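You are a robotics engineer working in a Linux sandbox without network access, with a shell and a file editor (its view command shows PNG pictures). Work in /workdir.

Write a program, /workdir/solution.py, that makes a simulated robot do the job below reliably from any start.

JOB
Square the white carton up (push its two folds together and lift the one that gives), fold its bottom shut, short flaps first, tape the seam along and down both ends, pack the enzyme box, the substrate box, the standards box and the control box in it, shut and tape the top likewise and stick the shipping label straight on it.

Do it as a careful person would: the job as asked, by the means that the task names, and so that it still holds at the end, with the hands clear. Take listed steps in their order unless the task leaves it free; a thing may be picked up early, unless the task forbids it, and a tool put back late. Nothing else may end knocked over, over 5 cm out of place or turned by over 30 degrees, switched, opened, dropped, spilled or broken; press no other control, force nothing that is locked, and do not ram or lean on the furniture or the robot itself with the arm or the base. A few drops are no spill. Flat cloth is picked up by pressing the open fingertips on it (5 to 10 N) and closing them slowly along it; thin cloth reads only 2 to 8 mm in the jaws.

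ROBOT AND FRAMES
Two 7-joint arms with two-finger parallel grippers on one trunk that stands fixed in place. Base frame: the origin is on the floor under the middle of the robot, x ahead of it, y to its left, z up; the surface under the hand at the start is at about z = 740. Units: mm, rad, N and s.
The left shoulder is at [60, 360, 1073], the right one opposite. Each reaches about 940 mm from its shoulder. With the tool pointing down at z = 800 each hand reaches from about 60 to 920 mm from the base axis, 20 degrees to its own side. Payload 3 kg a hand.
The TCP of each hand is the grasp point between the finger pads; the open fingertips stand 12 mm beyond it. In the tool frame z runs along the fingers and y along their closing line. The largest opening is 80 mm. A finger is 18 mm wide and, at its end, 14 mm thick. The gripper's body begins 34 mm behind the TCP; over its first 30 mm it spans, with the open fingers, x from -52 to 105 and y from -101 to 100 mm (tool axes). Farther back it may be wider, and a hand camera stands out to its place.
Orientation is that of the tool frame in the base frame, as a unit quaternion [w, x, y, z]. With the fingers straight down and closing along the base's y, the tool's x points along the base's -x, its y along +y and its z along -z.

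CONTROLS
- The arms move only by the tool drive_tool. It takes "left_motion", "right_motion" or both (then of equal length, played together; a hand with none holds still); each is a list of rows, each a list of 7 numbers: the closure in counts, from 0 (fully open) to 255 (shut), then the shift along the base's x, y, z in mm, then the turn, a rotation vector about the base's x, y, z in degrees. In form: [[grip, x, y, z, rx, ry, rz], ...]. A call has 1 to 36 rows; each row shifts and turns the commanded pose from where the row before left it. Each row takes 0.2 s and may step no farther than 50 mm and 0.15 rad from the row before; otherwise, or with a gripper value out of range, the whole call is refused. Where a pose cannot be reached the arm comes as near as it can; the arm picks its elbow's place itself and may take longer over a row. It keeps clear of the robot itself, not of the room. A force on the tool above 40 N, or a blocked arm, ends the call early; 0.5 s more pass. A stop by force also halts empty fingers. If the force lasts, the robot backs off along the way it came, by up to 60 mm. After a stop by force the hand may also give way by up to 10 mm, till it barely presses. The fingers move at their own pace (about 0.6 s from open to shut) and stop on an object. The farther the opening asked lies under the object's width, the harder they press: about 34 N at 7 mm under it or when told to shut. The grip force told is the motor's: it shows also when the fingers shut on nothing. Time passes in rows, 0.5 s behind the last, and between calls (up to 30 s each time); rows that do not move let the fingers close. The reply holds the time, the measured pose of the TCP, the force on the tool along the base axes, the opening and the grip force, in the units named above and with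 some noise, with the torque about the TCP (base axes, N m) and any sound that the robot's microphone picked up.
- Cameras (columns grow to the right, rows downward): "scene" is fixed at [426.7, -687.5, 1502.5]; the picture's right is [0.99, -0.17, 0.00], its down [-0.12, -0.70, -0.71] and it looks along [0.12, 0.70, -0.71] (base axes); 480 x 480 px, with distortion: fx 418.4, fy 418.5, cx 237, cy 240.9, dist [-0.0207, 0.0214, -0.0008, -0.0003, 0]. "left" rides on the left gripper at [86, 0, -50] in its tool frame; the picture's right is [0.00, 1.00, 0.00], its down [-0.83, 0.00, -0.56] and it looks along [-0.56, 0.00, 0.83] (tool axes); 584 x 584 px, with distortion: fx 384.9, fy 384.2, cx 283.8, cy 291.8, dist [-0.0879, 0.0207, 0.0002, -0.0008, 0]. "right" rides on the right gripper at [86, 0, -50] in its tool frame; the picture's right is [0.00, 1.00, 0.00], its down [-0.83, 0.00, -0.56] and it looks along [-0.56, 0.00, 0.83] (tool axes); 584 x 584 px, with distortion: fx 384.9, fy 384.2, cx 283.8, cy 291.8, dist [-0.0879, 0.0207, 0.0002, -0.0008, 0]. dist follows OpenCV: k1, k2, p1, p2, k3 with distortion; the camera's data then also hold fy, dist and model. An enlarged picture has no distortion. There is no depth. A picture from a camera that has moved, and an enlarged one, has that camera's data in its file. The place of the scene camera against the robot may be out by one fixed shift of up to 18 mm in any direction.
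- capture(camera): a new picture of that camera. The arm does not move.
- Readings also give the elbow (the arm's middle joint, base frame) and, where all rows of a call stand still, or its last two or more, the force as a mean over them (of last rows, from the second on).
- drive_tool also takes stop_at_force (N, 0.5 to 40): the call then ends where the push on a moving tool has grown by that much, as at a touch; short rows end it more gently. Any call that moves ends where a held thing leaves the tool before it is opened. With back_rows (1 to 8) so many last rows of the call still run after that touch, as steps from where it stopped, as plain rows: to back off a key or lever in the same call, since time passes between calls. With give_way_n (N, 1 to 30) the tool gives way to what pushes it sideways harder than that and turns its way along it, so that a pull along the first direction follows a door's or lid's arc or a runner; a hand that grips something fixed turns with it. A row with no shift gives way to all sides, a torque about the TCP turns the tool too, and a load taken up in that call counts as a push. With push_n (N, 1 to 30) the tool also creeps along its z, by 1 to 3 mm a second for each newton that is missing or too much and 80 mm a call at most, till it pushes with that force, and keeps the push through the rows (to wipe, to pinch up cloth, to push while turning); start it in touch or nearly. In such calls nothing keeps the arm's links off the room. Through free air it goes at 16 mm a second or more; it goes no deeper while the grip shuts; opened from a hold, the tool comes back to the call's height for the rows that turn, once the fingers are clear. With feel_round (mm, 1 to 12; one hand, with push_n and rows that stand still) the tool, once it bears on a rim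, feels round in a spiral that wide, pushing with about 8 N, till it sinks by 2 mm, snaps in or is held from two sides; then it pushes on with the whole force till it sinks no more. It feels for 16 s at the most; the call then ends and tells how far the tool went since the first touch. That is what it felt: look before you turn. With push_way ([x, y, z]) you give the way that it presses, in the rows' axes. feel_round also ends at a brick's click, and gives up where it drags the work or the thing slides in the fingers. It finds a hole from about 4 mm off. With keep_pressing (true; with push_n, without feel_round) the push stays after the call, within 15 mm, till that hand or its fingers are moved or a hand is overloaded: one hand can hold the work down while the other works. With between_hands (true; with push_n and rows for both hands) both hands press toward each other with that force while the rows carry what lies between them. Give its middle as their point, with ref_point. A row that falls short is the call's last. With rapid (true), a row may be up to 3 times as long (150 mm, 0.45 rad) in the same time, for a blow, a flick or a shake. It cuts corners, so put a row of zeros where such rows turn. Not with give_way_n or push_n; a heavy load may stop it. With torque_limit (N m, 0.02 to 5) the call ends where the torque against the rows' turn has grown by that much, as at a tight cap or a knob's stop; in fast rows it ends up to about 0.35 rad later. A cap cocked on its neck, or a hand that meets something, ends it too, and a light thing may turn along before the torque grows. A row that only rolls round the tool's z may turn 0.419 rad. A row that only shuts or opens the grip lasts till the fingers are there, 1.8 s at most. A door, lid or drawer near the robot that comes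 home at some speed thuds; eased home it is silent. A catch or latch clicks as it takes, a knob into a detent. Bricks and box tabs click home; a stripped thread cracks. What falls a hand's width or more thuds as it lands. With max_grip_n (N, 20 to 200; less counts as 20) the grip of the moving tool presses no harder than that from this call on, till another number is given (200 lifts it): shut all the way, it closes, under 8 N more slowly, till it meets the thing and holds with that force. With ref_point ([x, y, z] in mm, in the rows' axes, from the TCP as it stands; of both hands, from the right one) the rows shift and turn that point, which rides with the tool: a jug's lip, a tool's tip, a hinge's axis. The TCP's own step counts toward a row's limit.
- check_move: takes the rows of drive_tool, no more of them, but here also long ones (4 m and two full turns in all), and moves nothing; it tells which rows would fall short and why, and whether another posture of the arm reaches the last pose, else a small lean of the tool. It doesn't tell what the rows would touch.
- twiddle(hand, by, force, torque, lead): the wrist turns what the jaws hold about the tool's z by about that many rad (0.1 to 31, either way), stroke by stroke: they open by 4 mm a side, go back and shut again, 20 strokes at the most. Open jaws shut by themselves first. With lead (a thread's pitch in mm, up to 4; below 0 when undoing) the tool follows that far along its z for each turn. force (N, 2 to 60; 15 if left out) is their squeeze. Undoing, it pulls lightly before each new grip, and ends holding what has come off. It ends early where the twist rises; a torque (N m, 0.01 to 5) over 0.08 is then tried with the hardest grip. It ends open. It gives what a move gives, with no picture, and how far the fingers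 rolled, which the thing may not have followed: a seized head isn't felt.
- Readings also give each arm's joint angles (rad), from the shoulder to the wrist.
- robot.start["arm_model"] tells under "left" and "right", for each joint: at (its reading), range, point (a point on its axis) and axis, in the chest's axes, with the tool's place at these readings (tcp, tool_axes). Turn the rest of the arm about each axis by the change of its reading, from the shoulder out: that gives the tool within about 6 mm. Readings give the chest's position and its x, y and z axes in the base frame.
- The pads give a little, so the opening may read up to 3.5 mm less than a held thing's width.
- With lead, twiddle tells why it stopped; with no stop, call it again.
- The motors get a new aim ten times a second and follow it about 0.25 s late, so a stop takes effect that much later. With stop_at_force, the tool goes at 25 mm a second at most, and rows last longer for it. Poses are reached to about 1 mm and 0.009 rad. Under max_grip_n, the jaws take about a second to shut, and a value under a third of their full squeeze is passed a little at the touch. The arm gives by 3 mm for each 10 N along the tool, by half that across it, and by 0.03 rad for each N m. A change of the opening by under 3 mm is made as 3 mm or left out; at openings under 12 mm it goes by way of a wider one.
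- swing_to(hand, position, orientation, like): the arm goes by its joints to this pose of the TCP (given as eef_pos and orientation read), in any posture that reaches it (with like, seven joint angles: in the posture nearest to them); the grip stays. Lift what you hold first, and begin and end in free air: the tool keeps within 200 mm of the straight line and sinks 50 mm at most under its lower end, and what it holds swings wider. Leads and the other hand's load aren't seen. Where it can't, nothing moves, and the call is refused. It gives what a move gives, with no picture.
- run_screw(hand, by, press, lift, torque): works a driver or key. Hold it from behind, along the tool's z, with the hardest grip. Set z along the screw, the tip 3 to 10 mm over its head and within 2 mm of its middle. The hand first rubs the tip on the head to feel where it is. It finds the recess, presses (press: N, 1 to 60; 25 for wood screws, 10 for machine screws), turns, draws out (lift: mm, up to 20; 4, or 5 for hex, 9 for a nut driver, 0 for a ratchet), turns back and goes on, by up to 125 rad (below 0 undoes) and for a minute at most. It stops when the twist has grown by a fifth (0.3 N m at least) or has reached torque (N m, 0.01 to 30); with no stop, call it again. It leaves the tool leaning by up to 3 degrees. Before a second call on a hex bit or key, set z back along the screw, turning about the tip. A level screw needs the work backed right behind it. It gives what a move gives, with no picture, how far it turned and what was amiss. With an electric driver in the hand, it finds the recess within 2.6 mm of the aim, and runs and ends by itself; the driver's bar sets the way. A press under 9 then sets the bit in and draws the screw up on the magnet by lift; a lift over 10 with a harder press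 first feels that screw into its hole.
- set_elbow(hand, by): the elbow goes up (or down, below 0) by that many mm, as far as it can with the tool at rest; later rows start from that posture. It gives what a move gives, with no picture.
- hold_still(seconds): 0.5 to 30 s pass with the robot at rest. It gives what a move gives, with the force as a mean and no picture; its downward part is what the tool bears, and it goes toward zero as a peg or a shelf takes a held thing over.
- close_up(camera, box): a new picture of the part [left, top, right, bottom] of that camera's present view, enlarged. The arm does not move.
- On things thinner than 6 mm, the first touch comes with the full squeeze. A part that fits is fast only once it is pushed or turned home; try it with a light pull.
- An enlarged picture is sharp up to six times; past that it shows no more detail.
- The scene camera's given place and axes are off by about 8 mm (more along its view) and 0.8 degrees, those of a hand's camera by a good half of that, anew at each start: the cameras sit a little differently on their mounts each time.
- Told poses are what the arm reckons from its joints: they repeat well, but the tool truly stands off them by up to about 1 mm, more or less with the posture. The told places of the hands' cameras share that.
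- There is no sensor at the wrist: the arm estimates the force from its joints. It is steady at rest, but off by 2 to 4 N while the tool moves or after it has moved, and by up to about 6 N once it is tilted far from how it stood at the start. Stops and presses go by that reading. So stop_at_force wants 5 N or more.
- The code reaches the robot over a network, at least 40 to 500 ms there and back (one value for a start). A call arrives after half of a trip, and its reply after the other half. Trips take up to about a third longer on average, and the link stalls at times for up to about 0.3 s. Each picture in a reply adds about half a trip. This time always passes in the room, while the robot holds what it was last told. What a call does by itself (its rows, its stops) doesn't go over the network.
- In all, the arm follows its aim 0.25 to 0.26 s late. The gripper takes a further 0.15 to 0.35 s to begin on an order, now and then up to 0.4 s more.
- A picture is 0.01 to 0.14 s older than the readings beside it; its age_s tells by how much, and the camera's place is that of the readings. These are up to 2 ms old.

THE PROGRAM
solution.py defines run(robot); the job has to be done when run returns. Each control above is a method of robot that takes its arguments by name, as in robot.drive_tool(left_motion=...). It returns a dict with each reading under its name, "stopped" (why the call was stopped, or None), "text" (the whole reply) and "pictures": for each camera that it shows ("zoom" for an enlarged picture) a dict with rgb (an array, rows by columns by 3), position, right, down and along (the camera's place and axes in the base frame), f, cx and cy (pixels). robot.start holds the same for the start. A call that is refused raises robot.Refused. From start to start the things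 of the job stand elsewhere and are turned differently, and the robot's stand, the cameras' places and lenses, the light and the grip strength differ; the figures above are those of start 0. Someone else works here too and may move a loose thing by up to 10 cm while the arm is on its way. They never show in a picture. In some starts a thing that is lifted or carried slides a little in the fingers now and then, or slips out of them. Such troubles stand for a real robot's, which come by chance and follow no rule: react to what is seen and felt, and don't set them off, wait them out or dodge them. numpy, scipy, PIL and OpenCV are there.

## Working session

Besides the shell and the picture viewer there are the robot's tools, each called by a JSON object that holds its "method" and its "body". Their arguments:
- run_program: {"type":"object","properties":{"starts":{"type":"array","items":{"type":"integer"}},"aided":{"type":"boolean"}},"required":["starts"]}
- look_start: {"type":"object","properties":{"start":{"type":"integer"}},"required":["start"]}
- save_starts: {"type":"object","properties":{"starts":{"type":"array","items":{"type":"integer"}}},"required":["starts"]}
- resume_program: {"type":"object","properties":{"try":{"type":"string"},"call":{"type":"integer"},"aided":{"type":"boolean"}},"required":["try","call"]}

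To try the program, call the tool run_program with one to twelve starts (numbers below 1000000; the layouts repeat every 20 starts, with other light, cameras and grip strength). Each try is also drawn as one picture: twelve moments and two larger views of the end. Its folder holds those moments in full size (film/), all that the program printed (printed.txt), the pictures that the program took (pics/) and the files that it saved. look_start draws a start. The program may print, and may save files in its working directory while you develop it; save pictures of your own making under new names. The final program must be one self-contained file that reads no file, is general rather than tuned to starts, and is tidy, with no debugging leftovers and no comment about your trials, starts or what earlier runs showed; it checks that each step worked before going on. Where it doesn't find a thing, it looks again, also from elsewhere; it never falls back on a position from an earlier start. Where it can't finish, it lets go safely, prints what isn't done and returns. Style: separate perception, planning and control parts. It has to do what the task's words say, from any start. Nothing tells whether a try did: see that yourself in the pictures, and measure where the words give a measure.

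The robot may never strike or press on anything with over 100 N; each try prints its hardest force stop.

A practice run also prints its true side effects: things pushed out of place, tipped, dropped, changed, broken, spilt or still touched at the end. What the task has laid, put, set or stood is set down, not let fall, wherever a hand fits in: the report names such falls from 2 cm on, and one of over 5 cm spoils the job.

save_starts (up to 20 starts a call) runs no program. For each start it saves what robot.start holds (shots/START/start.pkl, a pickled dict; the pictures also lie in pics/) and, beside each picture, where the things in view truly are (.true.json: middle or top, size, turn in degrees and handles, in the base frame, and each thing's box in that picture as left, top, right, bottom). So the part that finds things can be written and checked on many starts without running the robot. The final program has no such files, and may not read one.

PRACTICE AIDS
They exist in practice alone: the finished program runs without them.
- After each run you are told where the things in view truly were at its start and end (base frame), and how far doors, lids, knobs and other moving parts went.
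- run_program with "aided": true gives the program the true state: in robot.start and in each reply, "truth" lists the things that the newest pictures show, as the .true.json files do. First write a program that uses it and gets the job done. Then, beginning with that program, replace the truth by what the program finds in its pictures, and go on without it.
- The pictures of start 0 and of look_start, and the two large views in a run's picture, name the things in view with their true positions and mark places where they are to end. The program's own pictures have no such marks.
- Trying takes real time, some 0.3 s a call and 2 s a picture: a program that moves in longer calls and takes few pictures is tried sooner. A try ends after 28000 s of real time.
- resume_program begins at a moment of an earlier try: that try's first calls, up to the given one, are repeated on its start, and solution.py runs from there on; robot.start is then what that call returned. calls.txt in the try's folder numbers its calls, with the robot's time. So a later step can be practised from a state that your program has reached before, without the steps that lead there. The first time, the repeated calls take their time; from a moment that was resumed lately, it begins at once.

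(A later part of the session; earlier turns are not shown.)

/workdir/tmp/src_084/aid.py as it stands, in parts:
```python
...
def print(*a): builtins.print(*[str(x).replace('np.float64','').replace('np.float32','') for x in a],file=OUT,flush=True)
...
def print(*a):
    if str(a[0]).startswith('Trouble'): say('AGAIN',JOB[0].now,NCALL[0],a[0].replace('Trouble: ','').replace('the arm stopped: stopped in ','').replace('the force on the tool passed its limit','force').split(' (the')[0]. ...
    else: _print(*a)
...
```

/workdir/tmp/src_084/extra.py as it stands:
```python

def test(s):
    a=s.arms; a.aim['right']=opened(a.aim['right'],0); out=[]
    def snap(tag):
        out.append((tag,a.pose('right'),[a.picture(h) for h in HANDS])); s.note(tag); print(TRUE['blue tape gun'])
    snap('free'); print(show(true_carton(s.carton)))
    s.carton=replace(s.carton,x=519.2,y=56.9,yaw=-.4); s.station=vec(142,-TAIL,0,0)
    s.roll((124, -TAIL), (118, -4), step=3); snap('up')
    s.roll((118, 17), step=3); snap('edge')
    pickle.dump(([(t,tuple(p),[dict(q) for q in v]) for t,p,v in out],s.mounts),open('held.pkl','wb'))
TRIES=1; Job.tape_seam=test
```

```bash
cd /workdir && cat src/aid.py && cat src/extra.py && cat b && cat tmp/L.py && cat tmp/ed.py && cat tmp/smoke.py
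```

```text
# ---------------- development only ----------------
import pickle,base64,time
np.set_printoptions(precision=1,suppress=True,linewidth=200)
import builtins
OUT=open('log.txt','w')
def print(*a): builtins.print(*[str(x).replace('np.float64','').replace('np.float32','') for x in a],file=OUT,flush=True)
def say(*a): print(*a); builtins.print(*[str(x)[:130] for x in a])
TRUE={}; FIRST={}; FRESH=set(); LOG=[]; NCALL=[0]; RIPS=[0]; PICS=[]
def soak(r,moved):
    if moved: FRESH.clear(); PICS.clear()
    for t in r.get('truth') or []: TRUE[t['name']]=t; FIRST.setdefault(t['name'],t); FRESH.add(t['name'])
_call=Arms.call
def call(s,control,**k):
    if control=='swing_to': print('  swing',NCALL[0]+1,k['hand'],np.round(s.readings[k['hand']+'_joint angles'],1).tolist())
    r=_call(s,control,**k); NCALL[0]+=1; RIPS[0]+=str(r.get('heard')).count('rip'); soak(r,control not in('capture','swing_to'))
    if r.get('heard') and set(str(r['heard']).replace(',',' ').replace("'",' ').replace('[',' ').replace(']',' ').split())-{'rip'}: print('  heard',NCALL[0],str(r['heard'])[:60])
    if r.get('stopped'): print('  STOP',NCALL[0],r['stopped'][:90],*[np.round(r[h+'_eef_pos']) for h in HANDS])
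    for key in r:
        if 'out of reach' in key: h=key.split()[0]; d=np.linalg.norm(s.pose(h).p-s.aim[h].p); print('  short',NCALL[0],h,round(d),np.round(r[h+'_joint angles'],2).tolist())
    return r
Arms.call=call
def true_gun(): t=TRUE['blue tape gun']; return Gun(*t['centre'][:2],t['yaw'])
def true_label(): t=TRUE['shipping label']; return Place(*t['centre'][:2],t['yaw']+90)
def true_box(n):
    t=TRUE[n+' box']; L,W,H=BOX_SIZES[n]; h=t['foot_top_z'][1]-t['foot_top_z'][0]; size=min([(L,W,H),(L,H,W),(H,W,L)],key=lambda s:abs(s[2]-h))
    return Box(*t['centre'][:2],t['yaw'] if size[2]!=L else 102,size)
def true_tube():
    t=TRUE['white carton']; w=[n for n in('white carton left wall','white carton right wall') if n in FRESH]
    return Tube(*t['centre'][:2],t['yaw']+90,TRUE[w[0]]['now'] if w else 180-TRUE['white carton back wall']['now'])
def true_carton(g):
    up=g.rim==RIM_UPRIGHT; s=-1 if up else 1; own={'front':(0,HALF_WIDTH),'back':(0,-HALF_WIDTH),'left':(s*HALF_LENGTH,0),'right':(-s*HALF_LENGTH,0)}; P=[];Q=[]
    for n in FRESH:
        w=n.split()
        if n=='white carton': P.append(own['front']); Q.append(TRUE[n]['centre'][:2])
        elif w[0]=='white' and w[-1]=='wall': P.append(own[w[2]]); Q.append(TRUE[n]['centre'][:2])
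        elif w[0]=='white' and w[-1]=='flap': P.append(own[w[2]]); Q.append(TRUE[n]['pivot'][:2])
    P=np.c_[np.array(P),np.zeros(len(P))]; Q=np.array(Q); P[:,0]+=P[:,1]*s*cos(true_tube().corner)
    x=optimize.least_squares(lambda x:(Place(*x).to_base(P)[:,:2]-Q).ravel(),[g.x,g.y,g.yaw])
    if abs(x.fun).max()>2.5: print('TRUTH FIT',abs(x.fun).max())
    a=lambda n,d:TRUE[k]['now'] if (k:=f"white carton {n} {'top' if up else 'bottom'} flap") in FRESH else d
    return Carton(*x.x,g.rim,a('front',g.left),a('back',g.right),a('left' if up else 'right',g.near_flap),a('right' if up else 'left',g.far_flap))
def show(o): return ' '.join(f'{v:.1f}' if np.isscalar(v) and not isinstance(v,str) else str(v) for v in vars(o).values()) if hasattr(o,'yaw') else str(o)
def note(s,tag):
    a=s.arms; snd=RIPS[0]; RIPS[0]=0
    print(' ',NCALL[0],tag,*[f"{h[0]}{a.force(h).round().astype(int)}w{a.width(h):.1f}q"+','.join(f'{v:.1f}' for v in a.readings[h+'_joint angles']) for h in HANDS],f'rip{snd}' if snd else '')
Job.note=note
JOB=[None]
def watch(nm,true):
    f=globals()[nm]
    def w(views,*a):
        e=dict(fn=nm,step=JOB[0].now,call=NCALL[0],eyes=[list(v.picture['position']) for v in views],args=[enc(x) for x in a if not callable(x)],mounts=JOB[0].mounts,true=None); LOG.append(e); STAT.clear()
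        try: t=true(*a) if FRESH else None; e['true']=enc(t)
        except Exception as x: t=None
        try: o=f(views,*a)
        except Trouble as x: print('  unseen',NCALL[0],nm,x,round(STAT.get('support',0),2)); raise
        e['got']=enc(o); d={k:v-getattr(t,k) for k,v in vars(o).items() if k not in('rim','size','skew','rest')} if t else {}
        if nm=='find_gun' and t: d=dict(zip('xy',o.to_base(29*Z)-t.at()),yaw=wrap(d['yaw']))
        if nm=='find_box' and t: d['yaw']=wrap(d['yaw'],180); d['h']=o.size[2]-t.size[2]
        if nm=='find_carton' and min(o.left,o.right)>35: d.pop('near_flap',0); d.pop('far_flap',0)
        bad={k:round(float(v),1) for k,v in d.items() if abs(v)>{'x':3.5,'y':3.5,'yaw':2.5,'h':0}.get(k,6)}
        inside=f'{JOB[0].carton.to_own(o.at()).round()[:2]}' if nm=='find_box' and len(a)>2 else ''
        print(' ',NCALL[0],nm[5:],a[0] if nm=='find_box' else '',show(o),inside,'s%.2f'%STAT.get('support',0),STAT.get('box',''),bad or '')
        if bad and JOB[0].now not in('survey','park'): say('  off',NCALL[0],JOB[0].now,nm,bad)
        return o
    globals()[nm]=w
watch('find_tube',lambda g:true_tube()); watch('find_carton',true_carton); watch('find_box',lambda n,*a:true_box(n)); watch('find_gun',lambda a:true_gun()); watch('find_label',lambda a:true_label())
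for nm in('tape_cover','print_cover'):
    def w(*a,_f=globals()[nm],_n=nm): o=_f(*a); (say if np.min(o)<(.95 if _n[0]=='t' else .12) else print)(' ',_n,NCALL[0],np.round(o,2).tolist()); return o
    globals()[nm]=w
for nm in('roller_offset','label_lies_at'):
    def w(*a,_f=globals()[nm],_n=nm): STAT.clear(); o=_f(*a); (say if np.abs(o).max()>7 or _n[0]=='r' and STAT['support']<.6 else print)(' ',_n,NCALL[0],o,'s%.2f'%STAT.get('support',0),TRUE.get('blue tape gun',{}).get('tilt')); return o
    globals()[nm]=w
def enc(o):
    if hasattr(o,'__dataclass_fields__'): return ('@',type(o).__name__,{k:enc(v) for k,v in vars(o).items()})
    return {k:enc(v) for k,v in o.items()} if isinstance(o,dict) else o
def dec(o):
    if isinstance(o,tuple) and len(o) and isinstance(o[0],str) and o[0]=='@': return globals()[o[1]](**dec(o[2]))
    return {k:dec(v) for k,v in o.items()} if isinstance(o,dict) else o
def state(j): return enc({k:v for k,v in vars(j).items() if k not in('arms',)})
NAMES='survey park flat square stand open1 short1 long1 tape1 flip open2 near enzyme substrate standards control short2 long2 tape2 turn peel label'.split()
_print=print
def print(*a):
    if str(a[0]).startswith('Trouble'): say('AGAIN',JOB[0].now,NCALL[0],a[0].replace('Trouble: ','').replace('the arm stopped: stopped in ','').replace('the force on the tool passed its limit','force').split(' (the')[0].split(';')[0][:80]); JOB[0].note(''); JOB[0].arms.picture('scene')
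    else: _print(*a)
def run(robot):
    global TRIES
    soak(robot.start,True); j=JOB[0]=Job(robot); steps=list(zip(NAMES,[f for _,f in j.steps()],strict=True)); marks={}
    if FROM:
        d=pickle.loads(base64.b64decode(FROM[1])); vars(j).update(dec(d['state'])); NCALL[0]=d['call']; TRUE.update(d['true']); steps=steps[NAMES.index(FROM[0]):]
    try:
        for n,f in steps:
            j.now=n; j.arms.wait(.5); marks[n]=dict(call=NCALL[0],state=state(j),true=dict(TRUE)); print(n,NCALL[0],j.arms.readings['time'])
            if n==UPTO: return
            if not j.attempt(f): say('FAILED',n); return
        if 'shipping label' in TRUE: t=TRUE['shipping label']; say('label',j.carton.to_own(vec(t['centre'])),round(t['yaw']+90-j.carton.yaw,1),t['foot_top_z'])
        j.withdraw()
    finally:
        pickle.dump(dict(marks=marks,log=LOG),open('log.pkl','wb'))

DROPS=[(29,110),(25,0),(29,200),(20,0),(29,50)]
def test(s):
    a=s.arms
    a.rest(*HANDS)
    while True:
        s.ready_gun(); say('ready',NCALL[0],show(s.gun))
        if not DROPS: return
        n,h=DROPS.pop(0)
        g=gun_grasp(s.gun); a.reach(right=shifted(g,40*Z)); a.move_one('right',g,Pose(),step=8); a.set_opening('right',0)
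        try:
            a.move_one('right',*gun_raising_path(s.gun,s.workplace.gun)[:n])
            if h: a.shift('right',h*Z); a.move_one('right',Pose(vec(s.carton.x+120,s.carton.y-170,a.aim['right'].p[2])))
        except Trouble as t: say(t)
        with suppress(Trouble): a.set_opening('right',80)
        a.wait(2); a.back_off('right'); a.rest('right'); s.locate_carton(); a.rest(*HANDS)
        with suppress(Trouble): say('dropped',n,h,NCALL[0],show(s.locate_gun()))
Job.tape_seam=test
#!/usr/bin/env python3
"""./b [true] [from RUN STEP] [upto STEP] | ./b final"""
import sys,pickle,base64,glob,json
a=sys.argv[1:]; rd=lambda n:open(f'/workdir/src/{n}.py').read()
s=rd('base')+rd('truesee' if 'true' in a else 'see')+rd('plan')+rd('arms')+rd('job')
if 'final' not in a:
    s+=rd('aid'); FROM=None
    if 'from' in a:
        i=a.index('from'); d=glob.glob(f'/workdir/runs/{a[i+1]}*')[0] if '_' not in a[i+1] else '/workdir/runs/'+a[i+1]; m=pickle.load(open(d+'/log.pkl','rb'))['marks'][a[i+2]]
        if 'at' in a: m['call']=int(a[a.index('at')+1])
        FROM=(a[i+2],base64.b64encode(pickle.dumps(m)).decode()); print('resume',d.split('/')[-1],m['call'])
    L=[json.load(open(glob.glob(f'/workdir/runs/03[012]_start{i}/truth.json')[0]))['white carton']['centre'] for i in range(20)]
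    s+=f"FROM={FROM!r}\nUPTO={a[a.index('upto')+1] if 'upto' in a else None!r}\nLAYOUTS={L}\n"
    if 'extra' in a: s+=rd('extra')
compile(s,'solution.py','exec'); open('/workdir/solution.py','w').write(s)
exec(open('/workdir/tmp/S.py').read())
def dec(o):
    if isinstance(o,tuple) and len(o) and isinstance(o[0],str) and o[0]=='@': return globals()[o[1]](**dec(o[2]))
    return {k:dec(v) for k,v in o.items()} if isinstance(o,dict) else o
def entries(run,fn=None):
    """logged looks of a run, each with its views"""
    d='/workdir/runs/'+run; L=pickle.load(open(d+'/log.pkl','rb'))['log']
    F=[(f,json.load(open(f[:-3]+'json'))['position']) for h in HANDS for f in glob.glob(d+f'/pics/*_{h}.png')]
    P=vec([p for f,p in F]); N=vec([int(f.split('/')[-1].split('_')[0]) for f,p in F])
    for e in L:
        if fn and e['fn']!=fn: continue
        fs=[F[np.argmin(np.linalg.norm(P-eye,axis=1)+.002*abs(N-e['call']*1.13))][0] for eye in e['eyes']]
        e['files']=fs; e['views']=[View(pic(f),e['mounts'][f.split('_')[-1][:-4]]) for f in fs]; e['true']=dec(e['true']); e['args']=[dec(a) for a in e['args']]; yield e
def sub(f,a,b,c=1):
    f='/workdir/'+(f if '/' in f or f=='b' else 'src/'+f+'.py'); s=open(f).read(); assert a in s,(f,a); open(f,'w').write(s.replace(a,b,c))
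def redef(f,name,new):
    """replace the def/class `name` (at any indent) by new text"""
    import re
    f='/workdir/src/'+f+'.py'; L=open(f).read().split('\n')
    i=next(k for k,l in enumerate(L) if re.match(r'\s*(def|class) '+name+r'\b',l)); ind=len(L[i])-len(L[i].lstrip())
    j=i+1
    while j<len(L) and (not L[j].strip() or len(L[j])-len(L[j].lstrip())>ind): j+=1
    while not L[j-1].strip(): j-=1
    L[i:j]=new.strip('\n').split('\n'); open(f,'w').write('\n'.join(L))
"""runs solution.py on an ideal fake robot with stubbed perception (catches name/shape errors)"""
import os,sys,builtins,dis,types; os.makedirs('/tmp/smoke',exist_ok=True); os.chdir('/tmp/smoke')
G={'__name__':'sol'}; import types as _t; m=_t.ModuleType('sol'); sys.modules['sol']=m; G=vars(m); code=compile(open('/workdir/solution.py').read(),'/workdir/solution.py','exec'); exec(code,G)
def walk(c):
    for i in dis.get_instructions(c):
        if i.opname=='LOAD_GLOBAL' and i.argval not in G and not hasattr(builtins,i.argval): print('UNDEFINED',i.argval,c.co_name)
    for k in c.co_consts:
        if isinstance(k,types.CodeType): walk(k)
walk(code); G['FROM']=None; G['UPTO']=None
import numpy as np,inspect
from scipy.spatial.transform import Rotation as Ro
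P=m.Place
class Robot:
    class Refused(Exception): pass
    def __init__(s): s.p={'left':np.array([500.,400,1030]),'right':np.array([400.,-40,1050])}; s.R={h:m.DOWN for h in s.p}; s.w={h:80 for h in s.p}; s.n=0; s.start=s.rep()
    def rep(s):
        s.n+=1; r={'time':0,'stopped':None,'heard':'rip rip snap','pictures':{c:None for c in('left','right','scene')}}
        for h in s.p: x,y,z,w=Ro.from_matrix(s.R[h]).as_quat(); r|={h+'_eef_pos':s.p[h].copy(),h+'_orientation':[w,x,y,z],h+'_grip_width':s.w[h],h+'_gripper_force':30,h+'_ft_force':[-s.n,0,s.n],h+'_torque':[0,0,0],h+'_joint angles':[0,0,0,2.2,0,1,0]}
        return r
    def drive_tool(s,**k):
        for h in s.p:
            for row in k.get(h+'_motion',[]):
                assert np.linalg.norm(row[1:4])<=50 and np.linalg.norm(row[4:])<=8.59 and len(k[h+'_motion'])<=36
                s.p[h]=s.p[h]+row[1:4]; s.R[h]=Ro.from_rotvec(row[4:],degrees=True).as_matrix()@s.R[h]; w=80*(1-row[0]/255); F={f.function:f.frame.f_locals for f in inspect.stack(0)} if w==0 else {}
                s.w[h]=w if w else F['holding_box']['self'].boxes[F['holding_box']['name']].size[1]-1 if 'holding_box' in F else 22 if 'take_gun' in F else 3 if 'pinching_flap' in F else s.w[h]
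        return s.rep()
    def swing_to(s,hand,position,orientation,**k): s.p[hand]=np.array(position); s.R[hand]=Ro.from_quat(np.roll(orientation,-1)).as_matrix(); return s.rep()
    def __getattr__(s,n): return lambda **k:s.rep()
class V:
    def __init__(s,*a): pass
    def remounted(s,a): return s
def job(): return next(f.frame.f_locals['self'] for f in inspect.stack(0) if isinstance(f.frame.f_locals.get('self'),m.Job))
B={'enzyme':(472,345,0),'substrate':(620,319,176),'standards':(834,297,85),'control':(542,499,8)}
def find_box(v,n,a,floor=0):
    j=job(); b=j.boxes.get(n) or m.Box(*B[n],m.BOX_SIZES[n])
    return b
G.update(View=V,fit_mounts=lambda v:dict(left=0,right=0),find_table=lambda v:m.Table(400,550,P(790,0,0)),find_gun=lambda *a:m.Gun(664,-334,0),search_tube=lambda *a:m.Tube(581,90,-3),find_label=lambda *a:P(581,-517,18),find_box=find_box,find_tube=lambda v,g:g,find_carton=lambda v,g:g,tape_cover=lambda *a:[1,1,1],print_cover=lambda *a:1,roller_offset=lambda *a:np.zeros(2),label_lies_at=lambda *a:False)
if os.path.exists('/workdir/tmp/smoke_more.py'): exec(open('/workdir/tmp/smoke_more.py').read())
r=Robot(); m.run(r); print('smoke ok',r.n)
```

```bash
cd /workdir && cat tmp/kin.py && cat tmp/S.py | head -60 && ls runs | tail -20
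```

```text
import sys,pickle; sys.path.insert(0,'/workdir/dev')
from lib0 import *
M=pickle.load(open('/workdir/shots/0/start.pkl','rb'))['arm_model']
LIM=np.array(M['left']['range'])
def rv(a,t):
    K=np.array([[0,-a[2],a[1]],[a[2],0,-a[0]],[-a[1],a[0],0]]); return np.eye(3)+np.sin(t)*K+(1-np.cos(t))*K@K
def fk(h,q):
    m=M[h]; R=np.eye(3); t=A(0,0,1073); P=[];Ax=[]
    for i in range(7):
        a=unit(m['axis'][i]); p=A(m['point'][i]); P.append(R@p+t); Ax.append(R@a); Q=rv(a,q[i]-m['at'][i]); t=t+R@(p-Q@p); R=R@Q
    return R@A(m['tcp'])+t,R@np.array(m['tool_axes']).T,np.array(P),np.array(Ax)
def margin(q): return np.minimum(q-LIM[:,0],LIM[:,1]-q)
def ik(h,p,R,q,it=30,ns=.02):
    q=np.array(q,float)
    for k in range(it):
        t,Q,P,Ax=fk(h,q); e=np.r_[(p-t)/300,Rot.from_matrix(R@Q.T).as_rotvec()]; J=np.vstack([np.cross(Ax,t-P).T/300,Ax.T])
        Ji=J.T@np.linalg.inv(J@J.T+1e-3*np.eye(6)); g=np.exp(-(q-LIM[:,0])/.25)-np.exp(-(LIM[:,1]-q)/.25)-.03*q*A(0,0,1,0,0,0,0)
        d=Ji@e+(np.eye(7)-Ji@J)@g*ns*10*(k<it-3); d*=min(1,.3/max(abs(d).max(),1e-9)); q=np.clip(q+d,*LIM.T)
    t,Q,P,Ax=fk(h,q); return q,np.linalg.norm(p-t)+100*np.linalg.norm(Rot.from_matrix(R@Q.T).as_rotvec())
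HOME={'left':A(0,-.2,0,2.4,0,.9,0),'right':A(0,-.2,0,2.4,0,.9,0)}
def track(h,W,q=None,show=True):
    q=HOME[h] if q is None else q; p0,R0,_,_=fk(h,q); worst=(9,0); emax=0
    for w in W:
        p,R=w[:2]; v=Rot.from_matrix(R@R0.T).as_rotvec(); n=int(max(np.linalg.norm(p-p0)/30,np.linalg.norm(v)/.1))+1
        for k in range(1,n+1):
            q,e=ik(h,p0+(p-p0)*k/n,Rot.from_rotvec(v*k/n).as_matrix()@R0,q,7); emax=max(emax,e); worst=min(worst,(margin(q).min(),margin(q).argmin()+1))
        p0,R0=p,R
        if show: print('  ',p,np.round(q,2).tolist(),round(e,1),'elbow',fk(h,q)[2][3])
    print(h,'worst margin %.2f j%d'%worst,'err %.1f'%emax); return q
import itertools,io,contextlib
sn=lambda a:np.sin(np.radians(a)); cs_=lambda a:np.cos(np.radians(a))
def parts(w): return [((-18,-101,-100),(18,101,-34)),((-52,-16,-80),(-28,16,-44)),((18,-13,-82),(111,13,-48)),((-42,-42,-250),(42,42,-107)),((-9,w/2,-34),(9,w/2+18,12)),((-9,-w/2-18,-34),(9,-w/2,12))]
def boxpts(lo,hi,n=8):
    P=np.array(list(itertools.product(*[np.linspace(a,b,n) for a,b in zip(lo,hi)]))); return P[((P==lo)|(P==hi)).sum(1)>=1]
def hpts(p,R,w=0,k=6): return p+np.vstack([boxpts(*b) for b in parts(w)[:k]])@R.T
def dbox(P,lo,hi):
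    d=np.maximum(A(lo)-P,P-A(hi)); return (np.linalg.norm(np.maximum(d,0),axis=1)+np.minimum(d.max(1),0)).min()
def hh(a,b):
    P=(hpts(*a)-b[0])@b[1]; return min(dbox(P,*x) for x in parts(b[2] if len(b)>2 else 0))
def trk(h,W,q=None):
    f=io.StringIO()
    with contextlib.redirect_stdout(f): q=track(h,W,q,False)
    w=f.getvalue().split(); return q,f'{w[3]}{w[4]}' if float(w[6])<1 else '  --  '
import json,glob,pickle,time,sys,os
exec(open('/workdir/src/base.py').read()); exec(compile(open('/workdir/src/see.py').read(),'/workdir/src/see.py','exec')); exec(open('/workdir/src/plan.py').read())
np.set_printoptions(precision=2,suppress=True,linewidth=200)
def pic(f): d=json.load(open(f[:-3]+'json')); d['rgb']=cv2.imread(f)[...,::-1].copy(); d['file']=f; return d
def sdir(i): return glob.glob(f'/workdir/runs/03[012]_start{i}')[0]
def spics(i,h,first=1): return [pic(f) for f in sorted(glob.glob(sdir(i)+f'/pics/*{h}.png'))[first:]]
def truth(i): return json.load(open(sdir(i)+'/truth.json'))
def looks(run):
    """the logged looks of a run with their pictures"""
    d=glob.glob(f'/workdir/runs/{run}*')[0] if '_' not in run else '/workdir/runs/'+run
    L=pickle.load(open(d+'/log.pkl','rb'))['log']; F={h:sorted(glob.glob(d+f'/pics/*_{h}.png'),key=lambda f:int(f.split('/')[-1].split('_')[0]))[1:] for h in HANDS}
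    for e in L:
        e['files']={}
        for h in e['calls']:
            p,R=e['poses'][h]; eye=p+R@CAMERA_IN_TOOL
            while F[h]:
                f=F[h].pop(0)
                if np.linalg.norm(vec(json.load(open(f[:-3]+'json'))['position'])-eye)<3: e['files'][h]=f; break
    return L
def mounts(key,P):
    f=f'/workdir/tmp/cache/{key}.npy'; os.makedirs('/workdir/tmp/cache',exist_ok=True)
    if not os.path.exists(f): np.save(f,list(fit_mounts([[View(p,np.zeros(6)) for p in P(h)] for h in HANDS]).values()))
    return dict(zip(HANDS,np.load(f)))
def sviews(i): m=mounts(f's{i}',lambda h:spics(i,h)); return [View(p,m[h]) for h in HANDS for p in spics(i,h)]
def err(o,t,dy=0,per=360): return '%4.1f %4.1f %4.1f'%(o.x-t['centre'][0],o.y-t['centre'][1],wrap(o.yaw-t['yaw']-dy,per))
def draw(v,slabs,k=1):
    im=cv2.resize(np.clip(v.rgb,0,255).astype(np.uint8)[...,::-1],None,fx=k,fy=k,interpolation=cv2.INTER_CUBIC); o=Outline(v,slabs); P=o.points(slabs)
    for u,n in zip(v.project(P),o.nearness(P,3)): cv2.circle(im,tuple(np.rint(((u+.5)*k-.5)*16).astype(int).tolist()),20,(0,255,0) if n>.4 else (0,0,255),-1,cv2.LINE_AA,4)
    return im
084_start37
085_start34
086_start38
086_start39
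086_start42
086_start43
086_start46
086_start47
086_start50
086_start53
086_start54
086_start55
087_start42
087_start46
087_start54
087_start55
088_start42
088_start46
088_start52
088_start55
```

```bash
cd /workdir && for s in 42 46; do echo == $s; awk '/^tape1/{f=1} f' runs/088_start$s/log.txt | cut -c1-200 | head -70; done
```

```text
== 42
tape1 146 408.7
  swing 149 right [-2.3, 0.6, 2.3, 2.4, -0.5, 1.2, 0.2]
  153 gun  643.7 -130.0 -2.9 plate  s0.00 {'plate': (0.86)} 
ready 155 643.7 -130.0 -2.9 plate
  heard 162 thud
  170 carton  585.7 122.5 10.2 187.0 52.1 53.7 91.7 90.8 -0.8  s0.56  
  swing 173 right [-1.0, -0.5, 0.8, 2.4, 0.4, 1.1, -0.5]
  unseen 177 find_gun the tape gun isn't to be seen 0
  195 gun  807.9 -28.1 173.9 plate  s0.00 {'plate': (0.58), 'hub': (0.27), 'roll': (0.29), 'tape': (0.16), 'roller': (0.17)} 
  198 gun  808.0 -28.6 174.0 plate  s0.00 {'plate': (0.73)} 
dropped 29 110 173 808.0 -28.6 174.0 plate
  205 gun  807.6 -28.6 174.1 plate  s0.00 {'plate': (0.73)} 
  short 223 right 8 [0.36, 1.0, 0.52, 0.44, -0.15, 1.74, -1.5]
  225 carton  582.6 222.1 -0.2 187.0 54.0 53.2 91.7 90.8 -0.0  s0.62  
  232 gun  807.7 -28.9 174.7 plate  s0.00 {'plate': (0.85)} 
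  251 gun  544.5 -29.9 170.7 plate  s0.00 {'plate': (0.86)} 
  258 gun  544.5 -29.6 170.7 plate  s0.00 {'plate': (0.86)} 
  266 relay l[-2  1  0]w80.2q0.3,-0.4,-0.4,2.4,-0.2,1.1,-0.0 r[-1 -1  0]w22.0q0.3,0.9,0.2,1.5,-0.3,0.7,-2.3 
  271 relaid l[-2  3  1]w80.2q0.3,-0.4,-0.4,2.4,-0.2,1.1,-0.0 r[-3 -1  7]w22.0q0.7,0.5,-0.1,2.3,-0.4,0.2,1.0 
  277 gun  640.5 -49.2 -2.6 plate  s0.00 {'plate': (0.86)} 
  283 gun  640.6 -49.4 -2.7 plate  s0.00 {'plate': (0.86)} 
  291 relay l[-3  1  1]w80.2q0.3,-0.4,-0.4,2.4,-0.2,1.1,-0.0 r[-4  0  3]w23.6q0.6,0.8,-0.1,1.6,0.2,1.1,0.4 
  292 relaid l[-3  1  1]w80.2q0.3,-0.4,-0.4,2.4,-0.2,1.1,-0.0 r[-2  4  4]w23.2q0.5,0.7,-0.1,1.8,0.2,1.0,0.3 
  298 gun  644.3 -132.7 -2.8 plate  s0.00 {'plate': (0.86)} 
  318 carton  585.4 102.0 0.4 187.0 54.5 52.8 91.7 90.8 -0.5  s0.62  
ready 320 644.3 -132.7 -2.8 plate
  333 carton  585.4 101.8 0.3 187.0 54.3 52.9 91.7 90.8 -0.8  s0.63  
  339 gun  522.7 -97.5 -135.7 roll  s0.00 {'plate': (0.26), 'hub': (0.25), 'roll': (0.82), 'tape': (0.46), 'roller': (0.59)} 
  342 gun  523.5 -97.5 -135.3 roll  s0.00 {'plate': (0.26), 'hub': (0.21), 'roll': (0.69), 'tape': (0.38), 'roller': (0.27)} 
dropped 25 0 335 523.5 -97.5 -135.3 roll
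  swing 347 right [-1.0, -0.5, 0.7, 2.4, 0.4, 1.1, -0.4]
  350 gun  523.9 -97.3 -135.3 roll  s0.00 {'plate': (0.26), 'hub': (0.21), 'roll': (0.69), 'tape': (0.38), 'roller': (0.26)} 
  short 368 right 9 [0.36, 0.98, 0.47, 0.48, -0.11, 1.72, -1.48]
  370 carton  588.4 219.3 -0.3 187.0 54.2 53.4 91.7 90.8 -1.0  s0.64  
  377 gun  523.8 -97.2 -135.7 roll  s0.00 {'plate': (0.29), 'hub': (0.33), 'roll': (0.79), 'tape': (0.38), 'roller': (0.42)} 
  short 382 right 14 [1.47, 1.48, -1.85, 1.59, 1.47, 1.85, 2.07]
  short 384 right 14 [1.43, 1.6, -1.95, 1.59, 1.59, 1.95, 2.07]
AGAIN tape1 384 the right hand fell 14 mm short.
  384  l[-2  1  2]w80.2q0.3,-0.4,-0.4,2.4,-0.2,1.1,-0.0 r[0 0 0]w60.0q1.4,1.6,-1.9,1.6,1.6,1.9,2.1 
  short 387 right 34 [1.44, 1.53, -1.93, 1.57, 1.53, 1.93, 2.07]
  swing 389 right [1.5, 1.1, -2.0, 2.4, 0.9, 1.6, -0.9]
  short 391 right 9 [0.35, 0.98, 0.48, 0.49, -0.12, 1.72, -1.5]
  393 carton  588.4 219.3 -0.3 187.0 54.1 53.3 91.7 90.8 -1.2  s0.65  
  400 gun  523.8 -97.4 -135.8 roll  s0.00 {'plate': (0.28), 'hub': (0.22), 'roll': (0.79), 'tape': (0.38), 'roller': (0.35)} 
  407 gun  523.8 -97.3 -135.8 roll  s0.00 {'plate': (0.28), 'hub': (0.22), 'roll': (0.8), 'tape': (0.38), 'roller': (0.42)} 
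  short 412 right 15 [1.47, 1.47, -1.84, 1.59, 1.46, 1.84, 2.07]
  short 414 right 14 [1.44, 1.55, -1.92, 1.58, 1.54, 1.91, 2.07]
AGAIN tape1 414 the right hand fell 14 mm short.
  414  l[-2  4  1]w80.2q0.2,-0.4,-0.4,2.4,-0.2,1.1,-0.0 r[-1  0  0]w60.0q1.4,1.6,-1.9,1.6,1.5,1.9,2.1 
  short 417 right 37 [1.44, 1.53, -1.92, 1.56, 1.52, 1.93, 2.07]
  swing 419 right [1.5, 1.1, -2.0, 2.4, 0.9, 1.6, -0.9]
  short 421 right 8 [0.34, 0.97, 0.49, 0.51, -0.11, 1.71, -1.52]
  423 carton  588.1 219.4 -0.3 187.0 54.1 53.3 91.7 90.8 -1.0  s0.64  
  430 gun  523.6 -97.3 -135.7 roll  s0.00 {'plate': (0.29), 'hub': (0.32), 'roll': (0.79), 'tape': (0.38), 'roller': (0.48)} 
  437 gun  523.7 -97.2 -135.7 roll  s0.00 {'plate': (0.28), 'hub': (0.32), 'roll': (0.8), 'tape': (0.37), 'roller': (0.35)} 
  short 442 right 14 [1.48, 1.47, -1.84, 1.59, 1.46, 1.84, 2.08]
  short 444 right 14 [1.44, 1.57, -1.93, 1.59, 1.56, 1.92, 2.07]
AGAIN tape1 444 the right hand fell 14 mm short.
  444  l[-2  1  0]w80.2q0.2,-0.4,-0.4,2.4,-0.2,1.1,-0.0 r[0 0 0]w60.0q1.4,1.6,-1.9,1.6,1.6,1.9,2.1 
  short 447 right 34 [1.42, 1.59, -1.98, 1.57, 1.59, 1.98, 2.08]
  swing 449 right [1.5, 1.1, -2.0, 2.4, 0.9, 1.6, -0.9]
  short 451 right 8 [0.36, 0.99, 0.48, 0.46, -0.12, 1.73, -1.52]
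  453 carton  588.2 219.5 -0.3 187.0 54.4 53.4 91.7 90.8 -1.2  s0.64  
  460 gun  523.5 -97.3 -135.8 roll  s0.00 {'plate': (0.28), 'hub': (0.23), 'roll': (0.79), 'tape': (0.38), 'roller': (0.42)} 
  467 gun  523.8 -97.6 -135.7 roll  s0.00 {'plate': (0.28), 'hub': (0.33), 'roll': (0.79), 'tape': (0.37), 'roller': (0.42)} 
  short 472 right 15 [1.48, 1.49, -1.86, 1.6, 1.48, 1.85, 2.07]
  short 474 right 15 [1.44, 1.58, -1.94, 1.6, 1.57, 1.93, 2.07]
AGAIN tape1 474 the right hand fell 15 mm short.
  474  l[-1  2  0]w80.2q0.2,-0.4,-0.3,2.5,-0.2,1.1,-0.0 r[0 0 0]w60.0q1.4,1.6,-1.9,1.6,1.6,1.9,2.1 
  short 477 right 42 [1.45, 1.54, -1.92, 1.59, 1.54, 1.92, 2.07]
== 46
tape1 152 404.6
  158 gun  539.6 -141.6 -6.4 plate  s0.00 {'plate': (0.87)} 
ready 160 539.6 -141.6 -6.4 plate
  heard 167 thud
  175 carton  489.4 103.8 6.3 187.0 53.6 53.8 90.2 90.0 -2.1  s0.61  
  unseen 181 find_gun the tape gun isn't to be seen 0
  199 gun  684.5 37.1 -135.2 plate  s0.00 {'plate': (0.57), 'hub': (0.29), 'roll': (0.26), 'tape': (0.09), 'roller': (0.27)} 
  202 gun  684.8 37.3 -135.5 plate  s0.00 {'plate': (0.8)} 
dropped 29 110 177 684.8 37.3 -135.5 plate
  209 gun  684.9 37.2 -135.4 plate  s0.00 {'plate': (0.8)} 
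  short 228 right 35 [0.55, 1.0, 0.5, 0.45, -0.13, 1.66, -1.22]
  230 carton  490.8 374.3 -0.5 187.0 53.2 53.7 90.2 90.0 -2.1  s0.60  
  237 gun  684.7 37.4 -135.5 plate  s0.00 {'plate': (0.85)} 
  255 gun  545.4 -15.4 -138.8 plate  s0.00 {'plate': (0.85)} 
  262 gun  545.8 -15.4 -138.7 plate  s0.00 {'plate': (0.84)} 
  short 267 right 44 [1.47, 1.46, -1.84, 1.4, 1.5, 1.85, 2.07]
  short 269 right 43 [1.47, 1.46, -1.83, 1.4, 1.5, 1.85, 2.08]
AGAIN tape1 269 the right hand fell 43 mm short.
  269  l[0 0 2]w79.8q0.2,-0.4,-0.3,2.4,-0.2,1.1,0.1 r[ 1 -1  1]w59.9q1.5,1.5,-1.8,1.4,1.5,1.9,2.1 
  short 272 right 34 [1.45, 1.49, -1.9, 1.38, 1.55, 1.91, 2.08]
  swing 274 right [1.5, 1.1, -2.0, 2.4, 0.9, 1.6, -0.9]
  short 276 right 37 [0.5, 0.96, 0.56, 0.55, -0.17, 1.62, -1.19]
  278 carton  490.0 375.4 0.1 187.0 53.7 53.5 90.2 90.0 -2.8  s0.61  
  285 gun  545.7 -15.5 -138.7 plate  s0.00 {'plate': (0.85)} 
  292 gun  545.5 -15.6 -138.7 plate  s0.00 {'plate': (0.84)} 
  short 297 right 42 [1.47, 1.52, -1.9, 1.41, 1.57, 1.9, 2.07]
  short 299 right 44 [1.47, 1.52, -1.9, 1.42, 1.56, 1.9, 2.07]
AGAIN tape1 299 the right hand fell 44 mm short.
  299  l[0 0 2]w79.8q0.2,-0.4,-0.3,2.4,-0.1,1.1,0.0 r[-2  0  2]w59.9q1.5,1.5,-1.9,1.4,1.6,1.9,2.1 
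  short 302 right 36 [1.47, 1.48, -1.87, 1.4, 1.52, 1.88, 2.07]
  swing 304 right [1.5, 1.2, -2.0, 2.4, 1.0, 1.6, -0.9]
  short 306 right 36 [0.54, 1.02, 0.54, 0.44, -0.16, 1.67, -1.21]
  308 carton  490.0 375.5 0.1 187.0 53.7 53.5 90.2 90.0 -2.8  s0.60  
  315 gun  545.9 -15.4 -138.7 plate  s0.00 {'plate': (0.85)} 
  322 gun  545.6 -15.5 -138.8 plate  s0.00 {'plate': (0.84)} 
  short 327 right 44 [1.48, 1.5, -1.87, 1.42, 1.54, 1.87, 2.07]
  short 329 right 43 [1.48, 1.5, -1.87, 1.42, 1.54, 1.87, 2.07]
AGAIN tape1 329 the right hand fell 43 mm short.
  329  l[1 0 1]w79.8q0.2,-0.4,-0.3,2.4,-0.2,1.1,0.1 r[-1 -1  1]w59.9q1.5,1.5,-1.9,1.4,1.5,1.9,2.1 
  short 332 right 39 [1.47, 1.48, -1.87, 1.41, 1.53, 1.88, 2.08]
  swing 334 right [1.5, 1.2, -2.0, 2.4, 1.0, 1.6, -1.0]
  short 336 right 37 [0.5, 0.97, 0.57, 0.54, -0.18, 1.63, -1.19]
  338 carton  489.9 375.1 -0.0 187.0 53.8 53.5 90.2 90.0 -2.6  s0.60  
  345 gun  545.6 -15.6 -138.6 plate  s0.00 {'plate': (0.85)} 
  352 gun  545.8 -15.5 -138.7 plate  s0.00 {'plate': (0.85)} 
  short 357 right 44 [1.47, 1.48, -1.86, 1.41, 1.53, 1.87, 2.07]
  short 359 right 43 [1.47, 1.48, -1.86, 1.41, 1.53, 1.87, 2.07]
AGAIN tape1 359 the right hand fell 43 mm short.
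  359  l[0 0 1]w79.8q0.2,-0.4,-0.3,2.4,-0.2,1.1,0.1 r[-1 -1  1]w59.9q1.5,1.5,-1.9,1.4,1.5,1.9,2.1 
  short 362 right 35 [1.45, 1.49, -1.89, 1.39, 1.54, 1.9, 2.08]
  swing 364 right [1.5, 1.1, -2.0, 2.4, 0.9, 1.6, -0.9]
  short 366 right 37 [0.53, 1.01, 0.56, 0.45, -0.18, 1.67, -1.19]
  368 carton  489.7 375.5 0.0 187.0 53.7 53.5 90.2 90.0 -2.7  s0.60  
  375 gun  545.6 -15.4 -138.8 plate  s0.00 {'plate': (0.85)} 
  382 gun  545.9 -15.3 -138.7 plate  s0.00 {'plate': (0.85)} 
  short 387 right 45 [1.49, 1.39, -1.76, 1.41, 1.42, 1.78, 2.06]
  short 389 right 44 [1.48, 1.45, -1.82, 1.41, 1.49, 1.84, 2.07]
AGAIN tape1 389 the right hand fell 44 mm short.
  389  l[ 0 -1  1]w79.8q0.2,-0.4,-0.3,2.4,-0.2,1.1,0.0 r[-2 -1  1]w59.9q1.5,1.4,-1.8,1.4,1.5,1.8,2.1 
  short 392 right 34 [1.46, 1.48, -1.89, 1.39, 1.54, 1.9, 2.07]
  swing 394 right [1.5, 1.1, -2.0, 2.4, 0.9, 1.5, -0.9]
  short 396 right 37 [0.52, 0.99, 0.57, 0.49, -0.18, 1.65, -1.2]
  398 carton  490.3 375.2 -0.0 187.0 53.7 53.6 90.2 90.0 -2.7  s0.61  
  405 gun  545.7 -15.4 -138.8 plate  s0.00 {'plate': (0.84)} 
  412 gun  545.5 -15.3 -138.7 plate  s0.00 {'plate': (0.85)} 
  short 417 right 41 [1.47, 1.5, -1.88, 1.41, 1.55, 1.89, 2.08]
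  short 419 right 43 [1.46, 1.5, -1.88, 1.41, 1.55, 1.89, 2.08]
AGAIN tape1 419 the right hand fell 43 mm short.
  419  l[ 0  0 -1]w79.8q0.2,-0.4,-0.3,2.4,-0.2,1.1,0.1 r[ 0 -1  1]w59.9q1.5,1.5,-1.9,1.4,1.6,1.9,2.1 
  short 422 right 36 [1.46, 1.48, -1.89, 1.4, 1.54, 1.9, 2.07]
```

```bash
cd /workdir && awk '/^tape1/{f=1} f' runs/088_start55/log.txt | cut -c1-220 | head -70; python3 -c "
import pickle
M=pickle.load(open('/workdir/shots/0/start.pkl','rb'))['arm_model']; print(M['right']['range'])"
```

```text
tape1 141 361.5
  147 gun  508.7 -314.2 -0.1 plate  s0.00 {'plate': (0.86)} 
ready 149 508.7 -314.2 -0.1 plate
  heard 156 thud
  164 carton  523.3 61.4 0.2 187.0 54.1 53.2 89.7 88.9 -1.0  s0.63  
  unseen 170 find_gun the tape gun isn't to be seen 0
  188 gun  702.3 -81.5 178.0 roll  s0.00 {'plate': (0.27), 'hub': (0.18), 'roll': (0.52), 'tape': (0.19), 'roller': (0.21)} {'yaw': 3.0}
  off 188 tape1 find_gun {'yaw': 3.0}
  191 gun  702.9 -82.2 176.8 roll  s0.00 {'plate': (0.33), 'hub': (0.24), 'roll': (0.58), 'tape': (0.3), 'roller': (0.33)} 
dropped 29 110 166 702.9 -82.2 176.8 roll
  198 gun  703.2 -82.7 176.6 roll  s0.00 {'plate': (0.33), 'hub': (0.24), 'roll': (0.58), 'tape': (0.3), 'roller': (0.33)} 
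  220 carton  521.4 109.2 -0.3 187.0 53.9 53.2 89.7 88.9 -1.5  s0.65  
  227 gun  703.0 -82.5 176.6 roll  s0.00 {'plate': (0.34), 'hub': (0.24), 'roll': (0.59), 'tape': (0.26), 'roller': (0.33)} 
  247 gun  641.4 -74.3 -167.7 tape  s0.00 {'plate': (0.21), 'hub': (0.2), 'roll': (0.4), 'tape': (0.64), 'roller': (0.35)} {'x': -7.4, 'y': 8.4, 'yaw': 15.3}
  off 247 tape1 find_gun {'x': -7.4, 'y': 8.4, 'yaw': 15.3}
  unseen 250 find_gun the tape gun isn't to be seen 0
  unseen 268 find_gun the tape gun isn't to be seen 0
  273 gun  641.2 -74.5 -167.9 tape  s0.00 {'plate': (0.21), 'hub': (0.2), 'roll': (0.39), 'tape': (0.66), 'roller': (0.35)} {'x': -7.7, 'y': 8.2, 'yaw': 15.1}
  off 273 tape1 find_gun {'x': -7.7, 'y': 8.2, 'yaw': 15.1}
  unseen 276 find_gun the tape gun isn't to be seen 0
  unseen 294 find_gun the tape gun isn't to be seen 0
AGAIN tape1 294 the tape gun isn't to be seen.
  294  l[ 1 -1  0]w80.0q0.6,-0.5,-0.7,2.4,-0.3,1.1,0.1 r[-2  0  0]w79.8q-0.3,-0.4,0.1,2.4,0.0,1.1,-0.2 
  302 carton  521.7 109.1 -0.3 187.0 53.9 53.2 89.7 88.9 -1.7  s0.66  
  309 gun  641.1 -74.7 -167.7 tape  s0.00 {'plate': (0.25), 'hub': (0.2), 'roll': (0.39), 'tape': (0.66), 'roller': (0.35)} {'x': -7.7, 'y': 8.0, 'yaw': 15.3}
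  off 309 tape1 find_gun {'x': -7.7, 'y': 8.0, 'yaw': 15.3}
  unseen 312 find_gun the tape gun isn't to be seen 0
  unseen 330 find_gun the tape gun isn't to be seen 0
  335 gun  641.0 -74.8 -167.8 tape  s0.00 {'plate': (0.24), 'hub': (0.2), 'roll': (0.39), 'tape': (0.66), 'roller': (0.35)} {'x': -7.9, 'y': 7.9, 'yaw': 15.2}
  off 335 tape1 find_gun {'x': -7.9, 'y': 7.9, 'yaw': 15.2}
  unseen 338 find_gun the tape gun isn't to be seen 0
  swing 357 left [0.9, -0.7, -0.9, 2.4, -0.6, 1.2, 0.3]
  unseen 357 find_gun the tape gun isn't to be seen 0
AGAIN tape1 357 the tape gun isn't to be seen.
  357  l[-1 -1  0]w80.0q-0.1,-0.4,-0.0,2.4,-0.0,1.1,-0.2 r[ 0 -2  0]w79.8q-0.2,-0.4,-0.0,2.4,-0.0,1.1,-0.2 
  365 carton  521.9 109.1 -0.2 187.0 53.9 53.3 89.7 88.9 -1.5  s0.65  
  372 gun  641.5 -74.8 -167.8 tape  s0.00 {'plate': (0.21), 'hub': (0.2), 'roll': (0.4), 'tape': (0.65), 'roller': (0.37)} {'x': -7.4, 'y': 7.9, 'yaw': 15.2}
  off 372 tape1 find_gun {'x': -7.4, 'y': 7.9, 'yaw': 15.2}
  unseen 375 find_gun the tape gun isn't to be seen 0
  unseen 393 find_gun the tape gun isn't to be seen 0
  398 gun  641.5 -74.8 -168.1 tape  s0.00 {'plate': (0.25), 'hub': (0.2), 'roll': (0.4), 'tape': (0.66), 'roller': (0.36)} {'x': -7.5, 'y': 7.8, 'yaw': 14.9}
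  off 398 tape1 find_gun {'x': -7.5, 'y': 7.8, 'yaw': 14.9}
  unseen 401 find_gun the tape gun isn't to be seen 0
  unseen 419 find_gun the tape gun isn't to be seen 0
AGAIN tape1 419 the tape gun isn't to be seen.
  419  l[ 0 -2  0]w80.0q-0.0,-0.4,-0.1,2.4,-0.1,1.1,-0.1 r[-1  0  1]w79.8q-0.1,-0.4,-0.1,2.4,-0.0,1.1,-0.1 
  427 carton  521.5 109.1 -0.2 187.0 53.9 53.2 89.7 88.9 -1.2  s0.66  
  434 gun  641.9 -74.7 -168.0 tape  s0.00 {'plate': (0.21), 'hub': (0.2), 'roll': (0.39), 'tape': (0.66), 'roller': (0.37)} {'x': -7.1, 'y': 8.0, 'yaw': 15.0}
  off 434 tape1 find_gun {'x': -7.1, 'y': 8.0, 'yaw': 15.0}
  unseen 437 find_gun the tape gun isn't to be seen 0
  unseen 455 find_gun the tape gun isn't to be seen 0
  460 gun  641.4 -74.7 -168.0 tape  s0.00 {'plate': (0.24), 'hub': (0.2), 'roll': (0.39), 'tape': (0.65), 'roller': (0.37)} {'x': -7.5, 'y': 8.0, 'yaw': 15.0}
  off 460 tape1 find_gun {'x': -7.5, 'y': 8.0, 'yaw': 15.0}
  unseen 463 find_gun the tape gun isn't to be seen 0
  unseen 481 find_gun the tape gun isn't to be seen 0
AGAIN tape1 481 the tape gun isn't to be seen.
  481  l[1 0 0]w80.0q0.2,-0.4,-0.3,2.4,-0.1,1.1,-0.0 r[-1  0  1]w79.8q0.1,-0.4,-0.2,2.4,-0.1,1.1,-0.1 
  489 carton  521.7 109.1 -0.4 187.0 53.8 53.3 89.7 88.9 -1.8  s0.66  
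  496 gun  641.5 -74.5 -168.0 tape  s0.00 {'plate': (0.22), 'hub': (0.2), 'roll': (0.4), 'tape': (0.66), 'roller': (0.37)} {'x': -7.4, 'y': 8.1, 'yaw': 15.0}
  off 496 tape1 find_gun {'x': -7.4, 'y': 8.1, 'yaw': 15.0}
  unseen 499 find_gun the tape gun isn't to be seen 0
  unseen 517 find_gun the tape gun isn't to be seen 0
  522 gun  641.5 -75.1 -167.9 tape  s0.00 {'plate': (0.2), 'hub': (0.2), 'roll': (0.4), 'tape': (0.65), 'roller': (0.37)} {'x': -7.4, 'y': 7.6, 'yaw': 15.1}
  off 522 tape1 find_gun {'x': -7.4, 'y': 7.6, 'yaw': 15.1}
  unseen 525 find_gun the tape gun isn't to be seen 0
  unseen 543 find_gun the tape gun isn't to be seen 0
AGAIN tape1 543 the tape gun isn't to be seen.
  543  l[ 1 -2  0]w80.0q0.4,-0.4,-0.5,2.4,-0.3,1.1,0.0 r[-2  1  1]w79.8q0.2,-0.4,-0.3,2.4,-0.1,1.1,-0.1 
  551 carton  521.8 108.9 -0.3 187.0 53.8 53.3 89.7 88.9 -1.7  s0.66  
  558 gun  641.5 -75.0 -167.8 tape  s0.00 {'plate': (0.21), 'hub': (0.2), 'roll': (0.39), 'tape': (0.65), 'roller': (0.34)} {'x': -7.4, 'y': 7.7, 'yaw': 15.2}
[[-2.86234, 2.86234], [-1.72788, 1.72788], [-2.86234, 2.86234], [0.10472, 3.03687], [-2.86234, 2.86234], [-0.57596, 3.12414], [-3.64774, 2.07694]]
```

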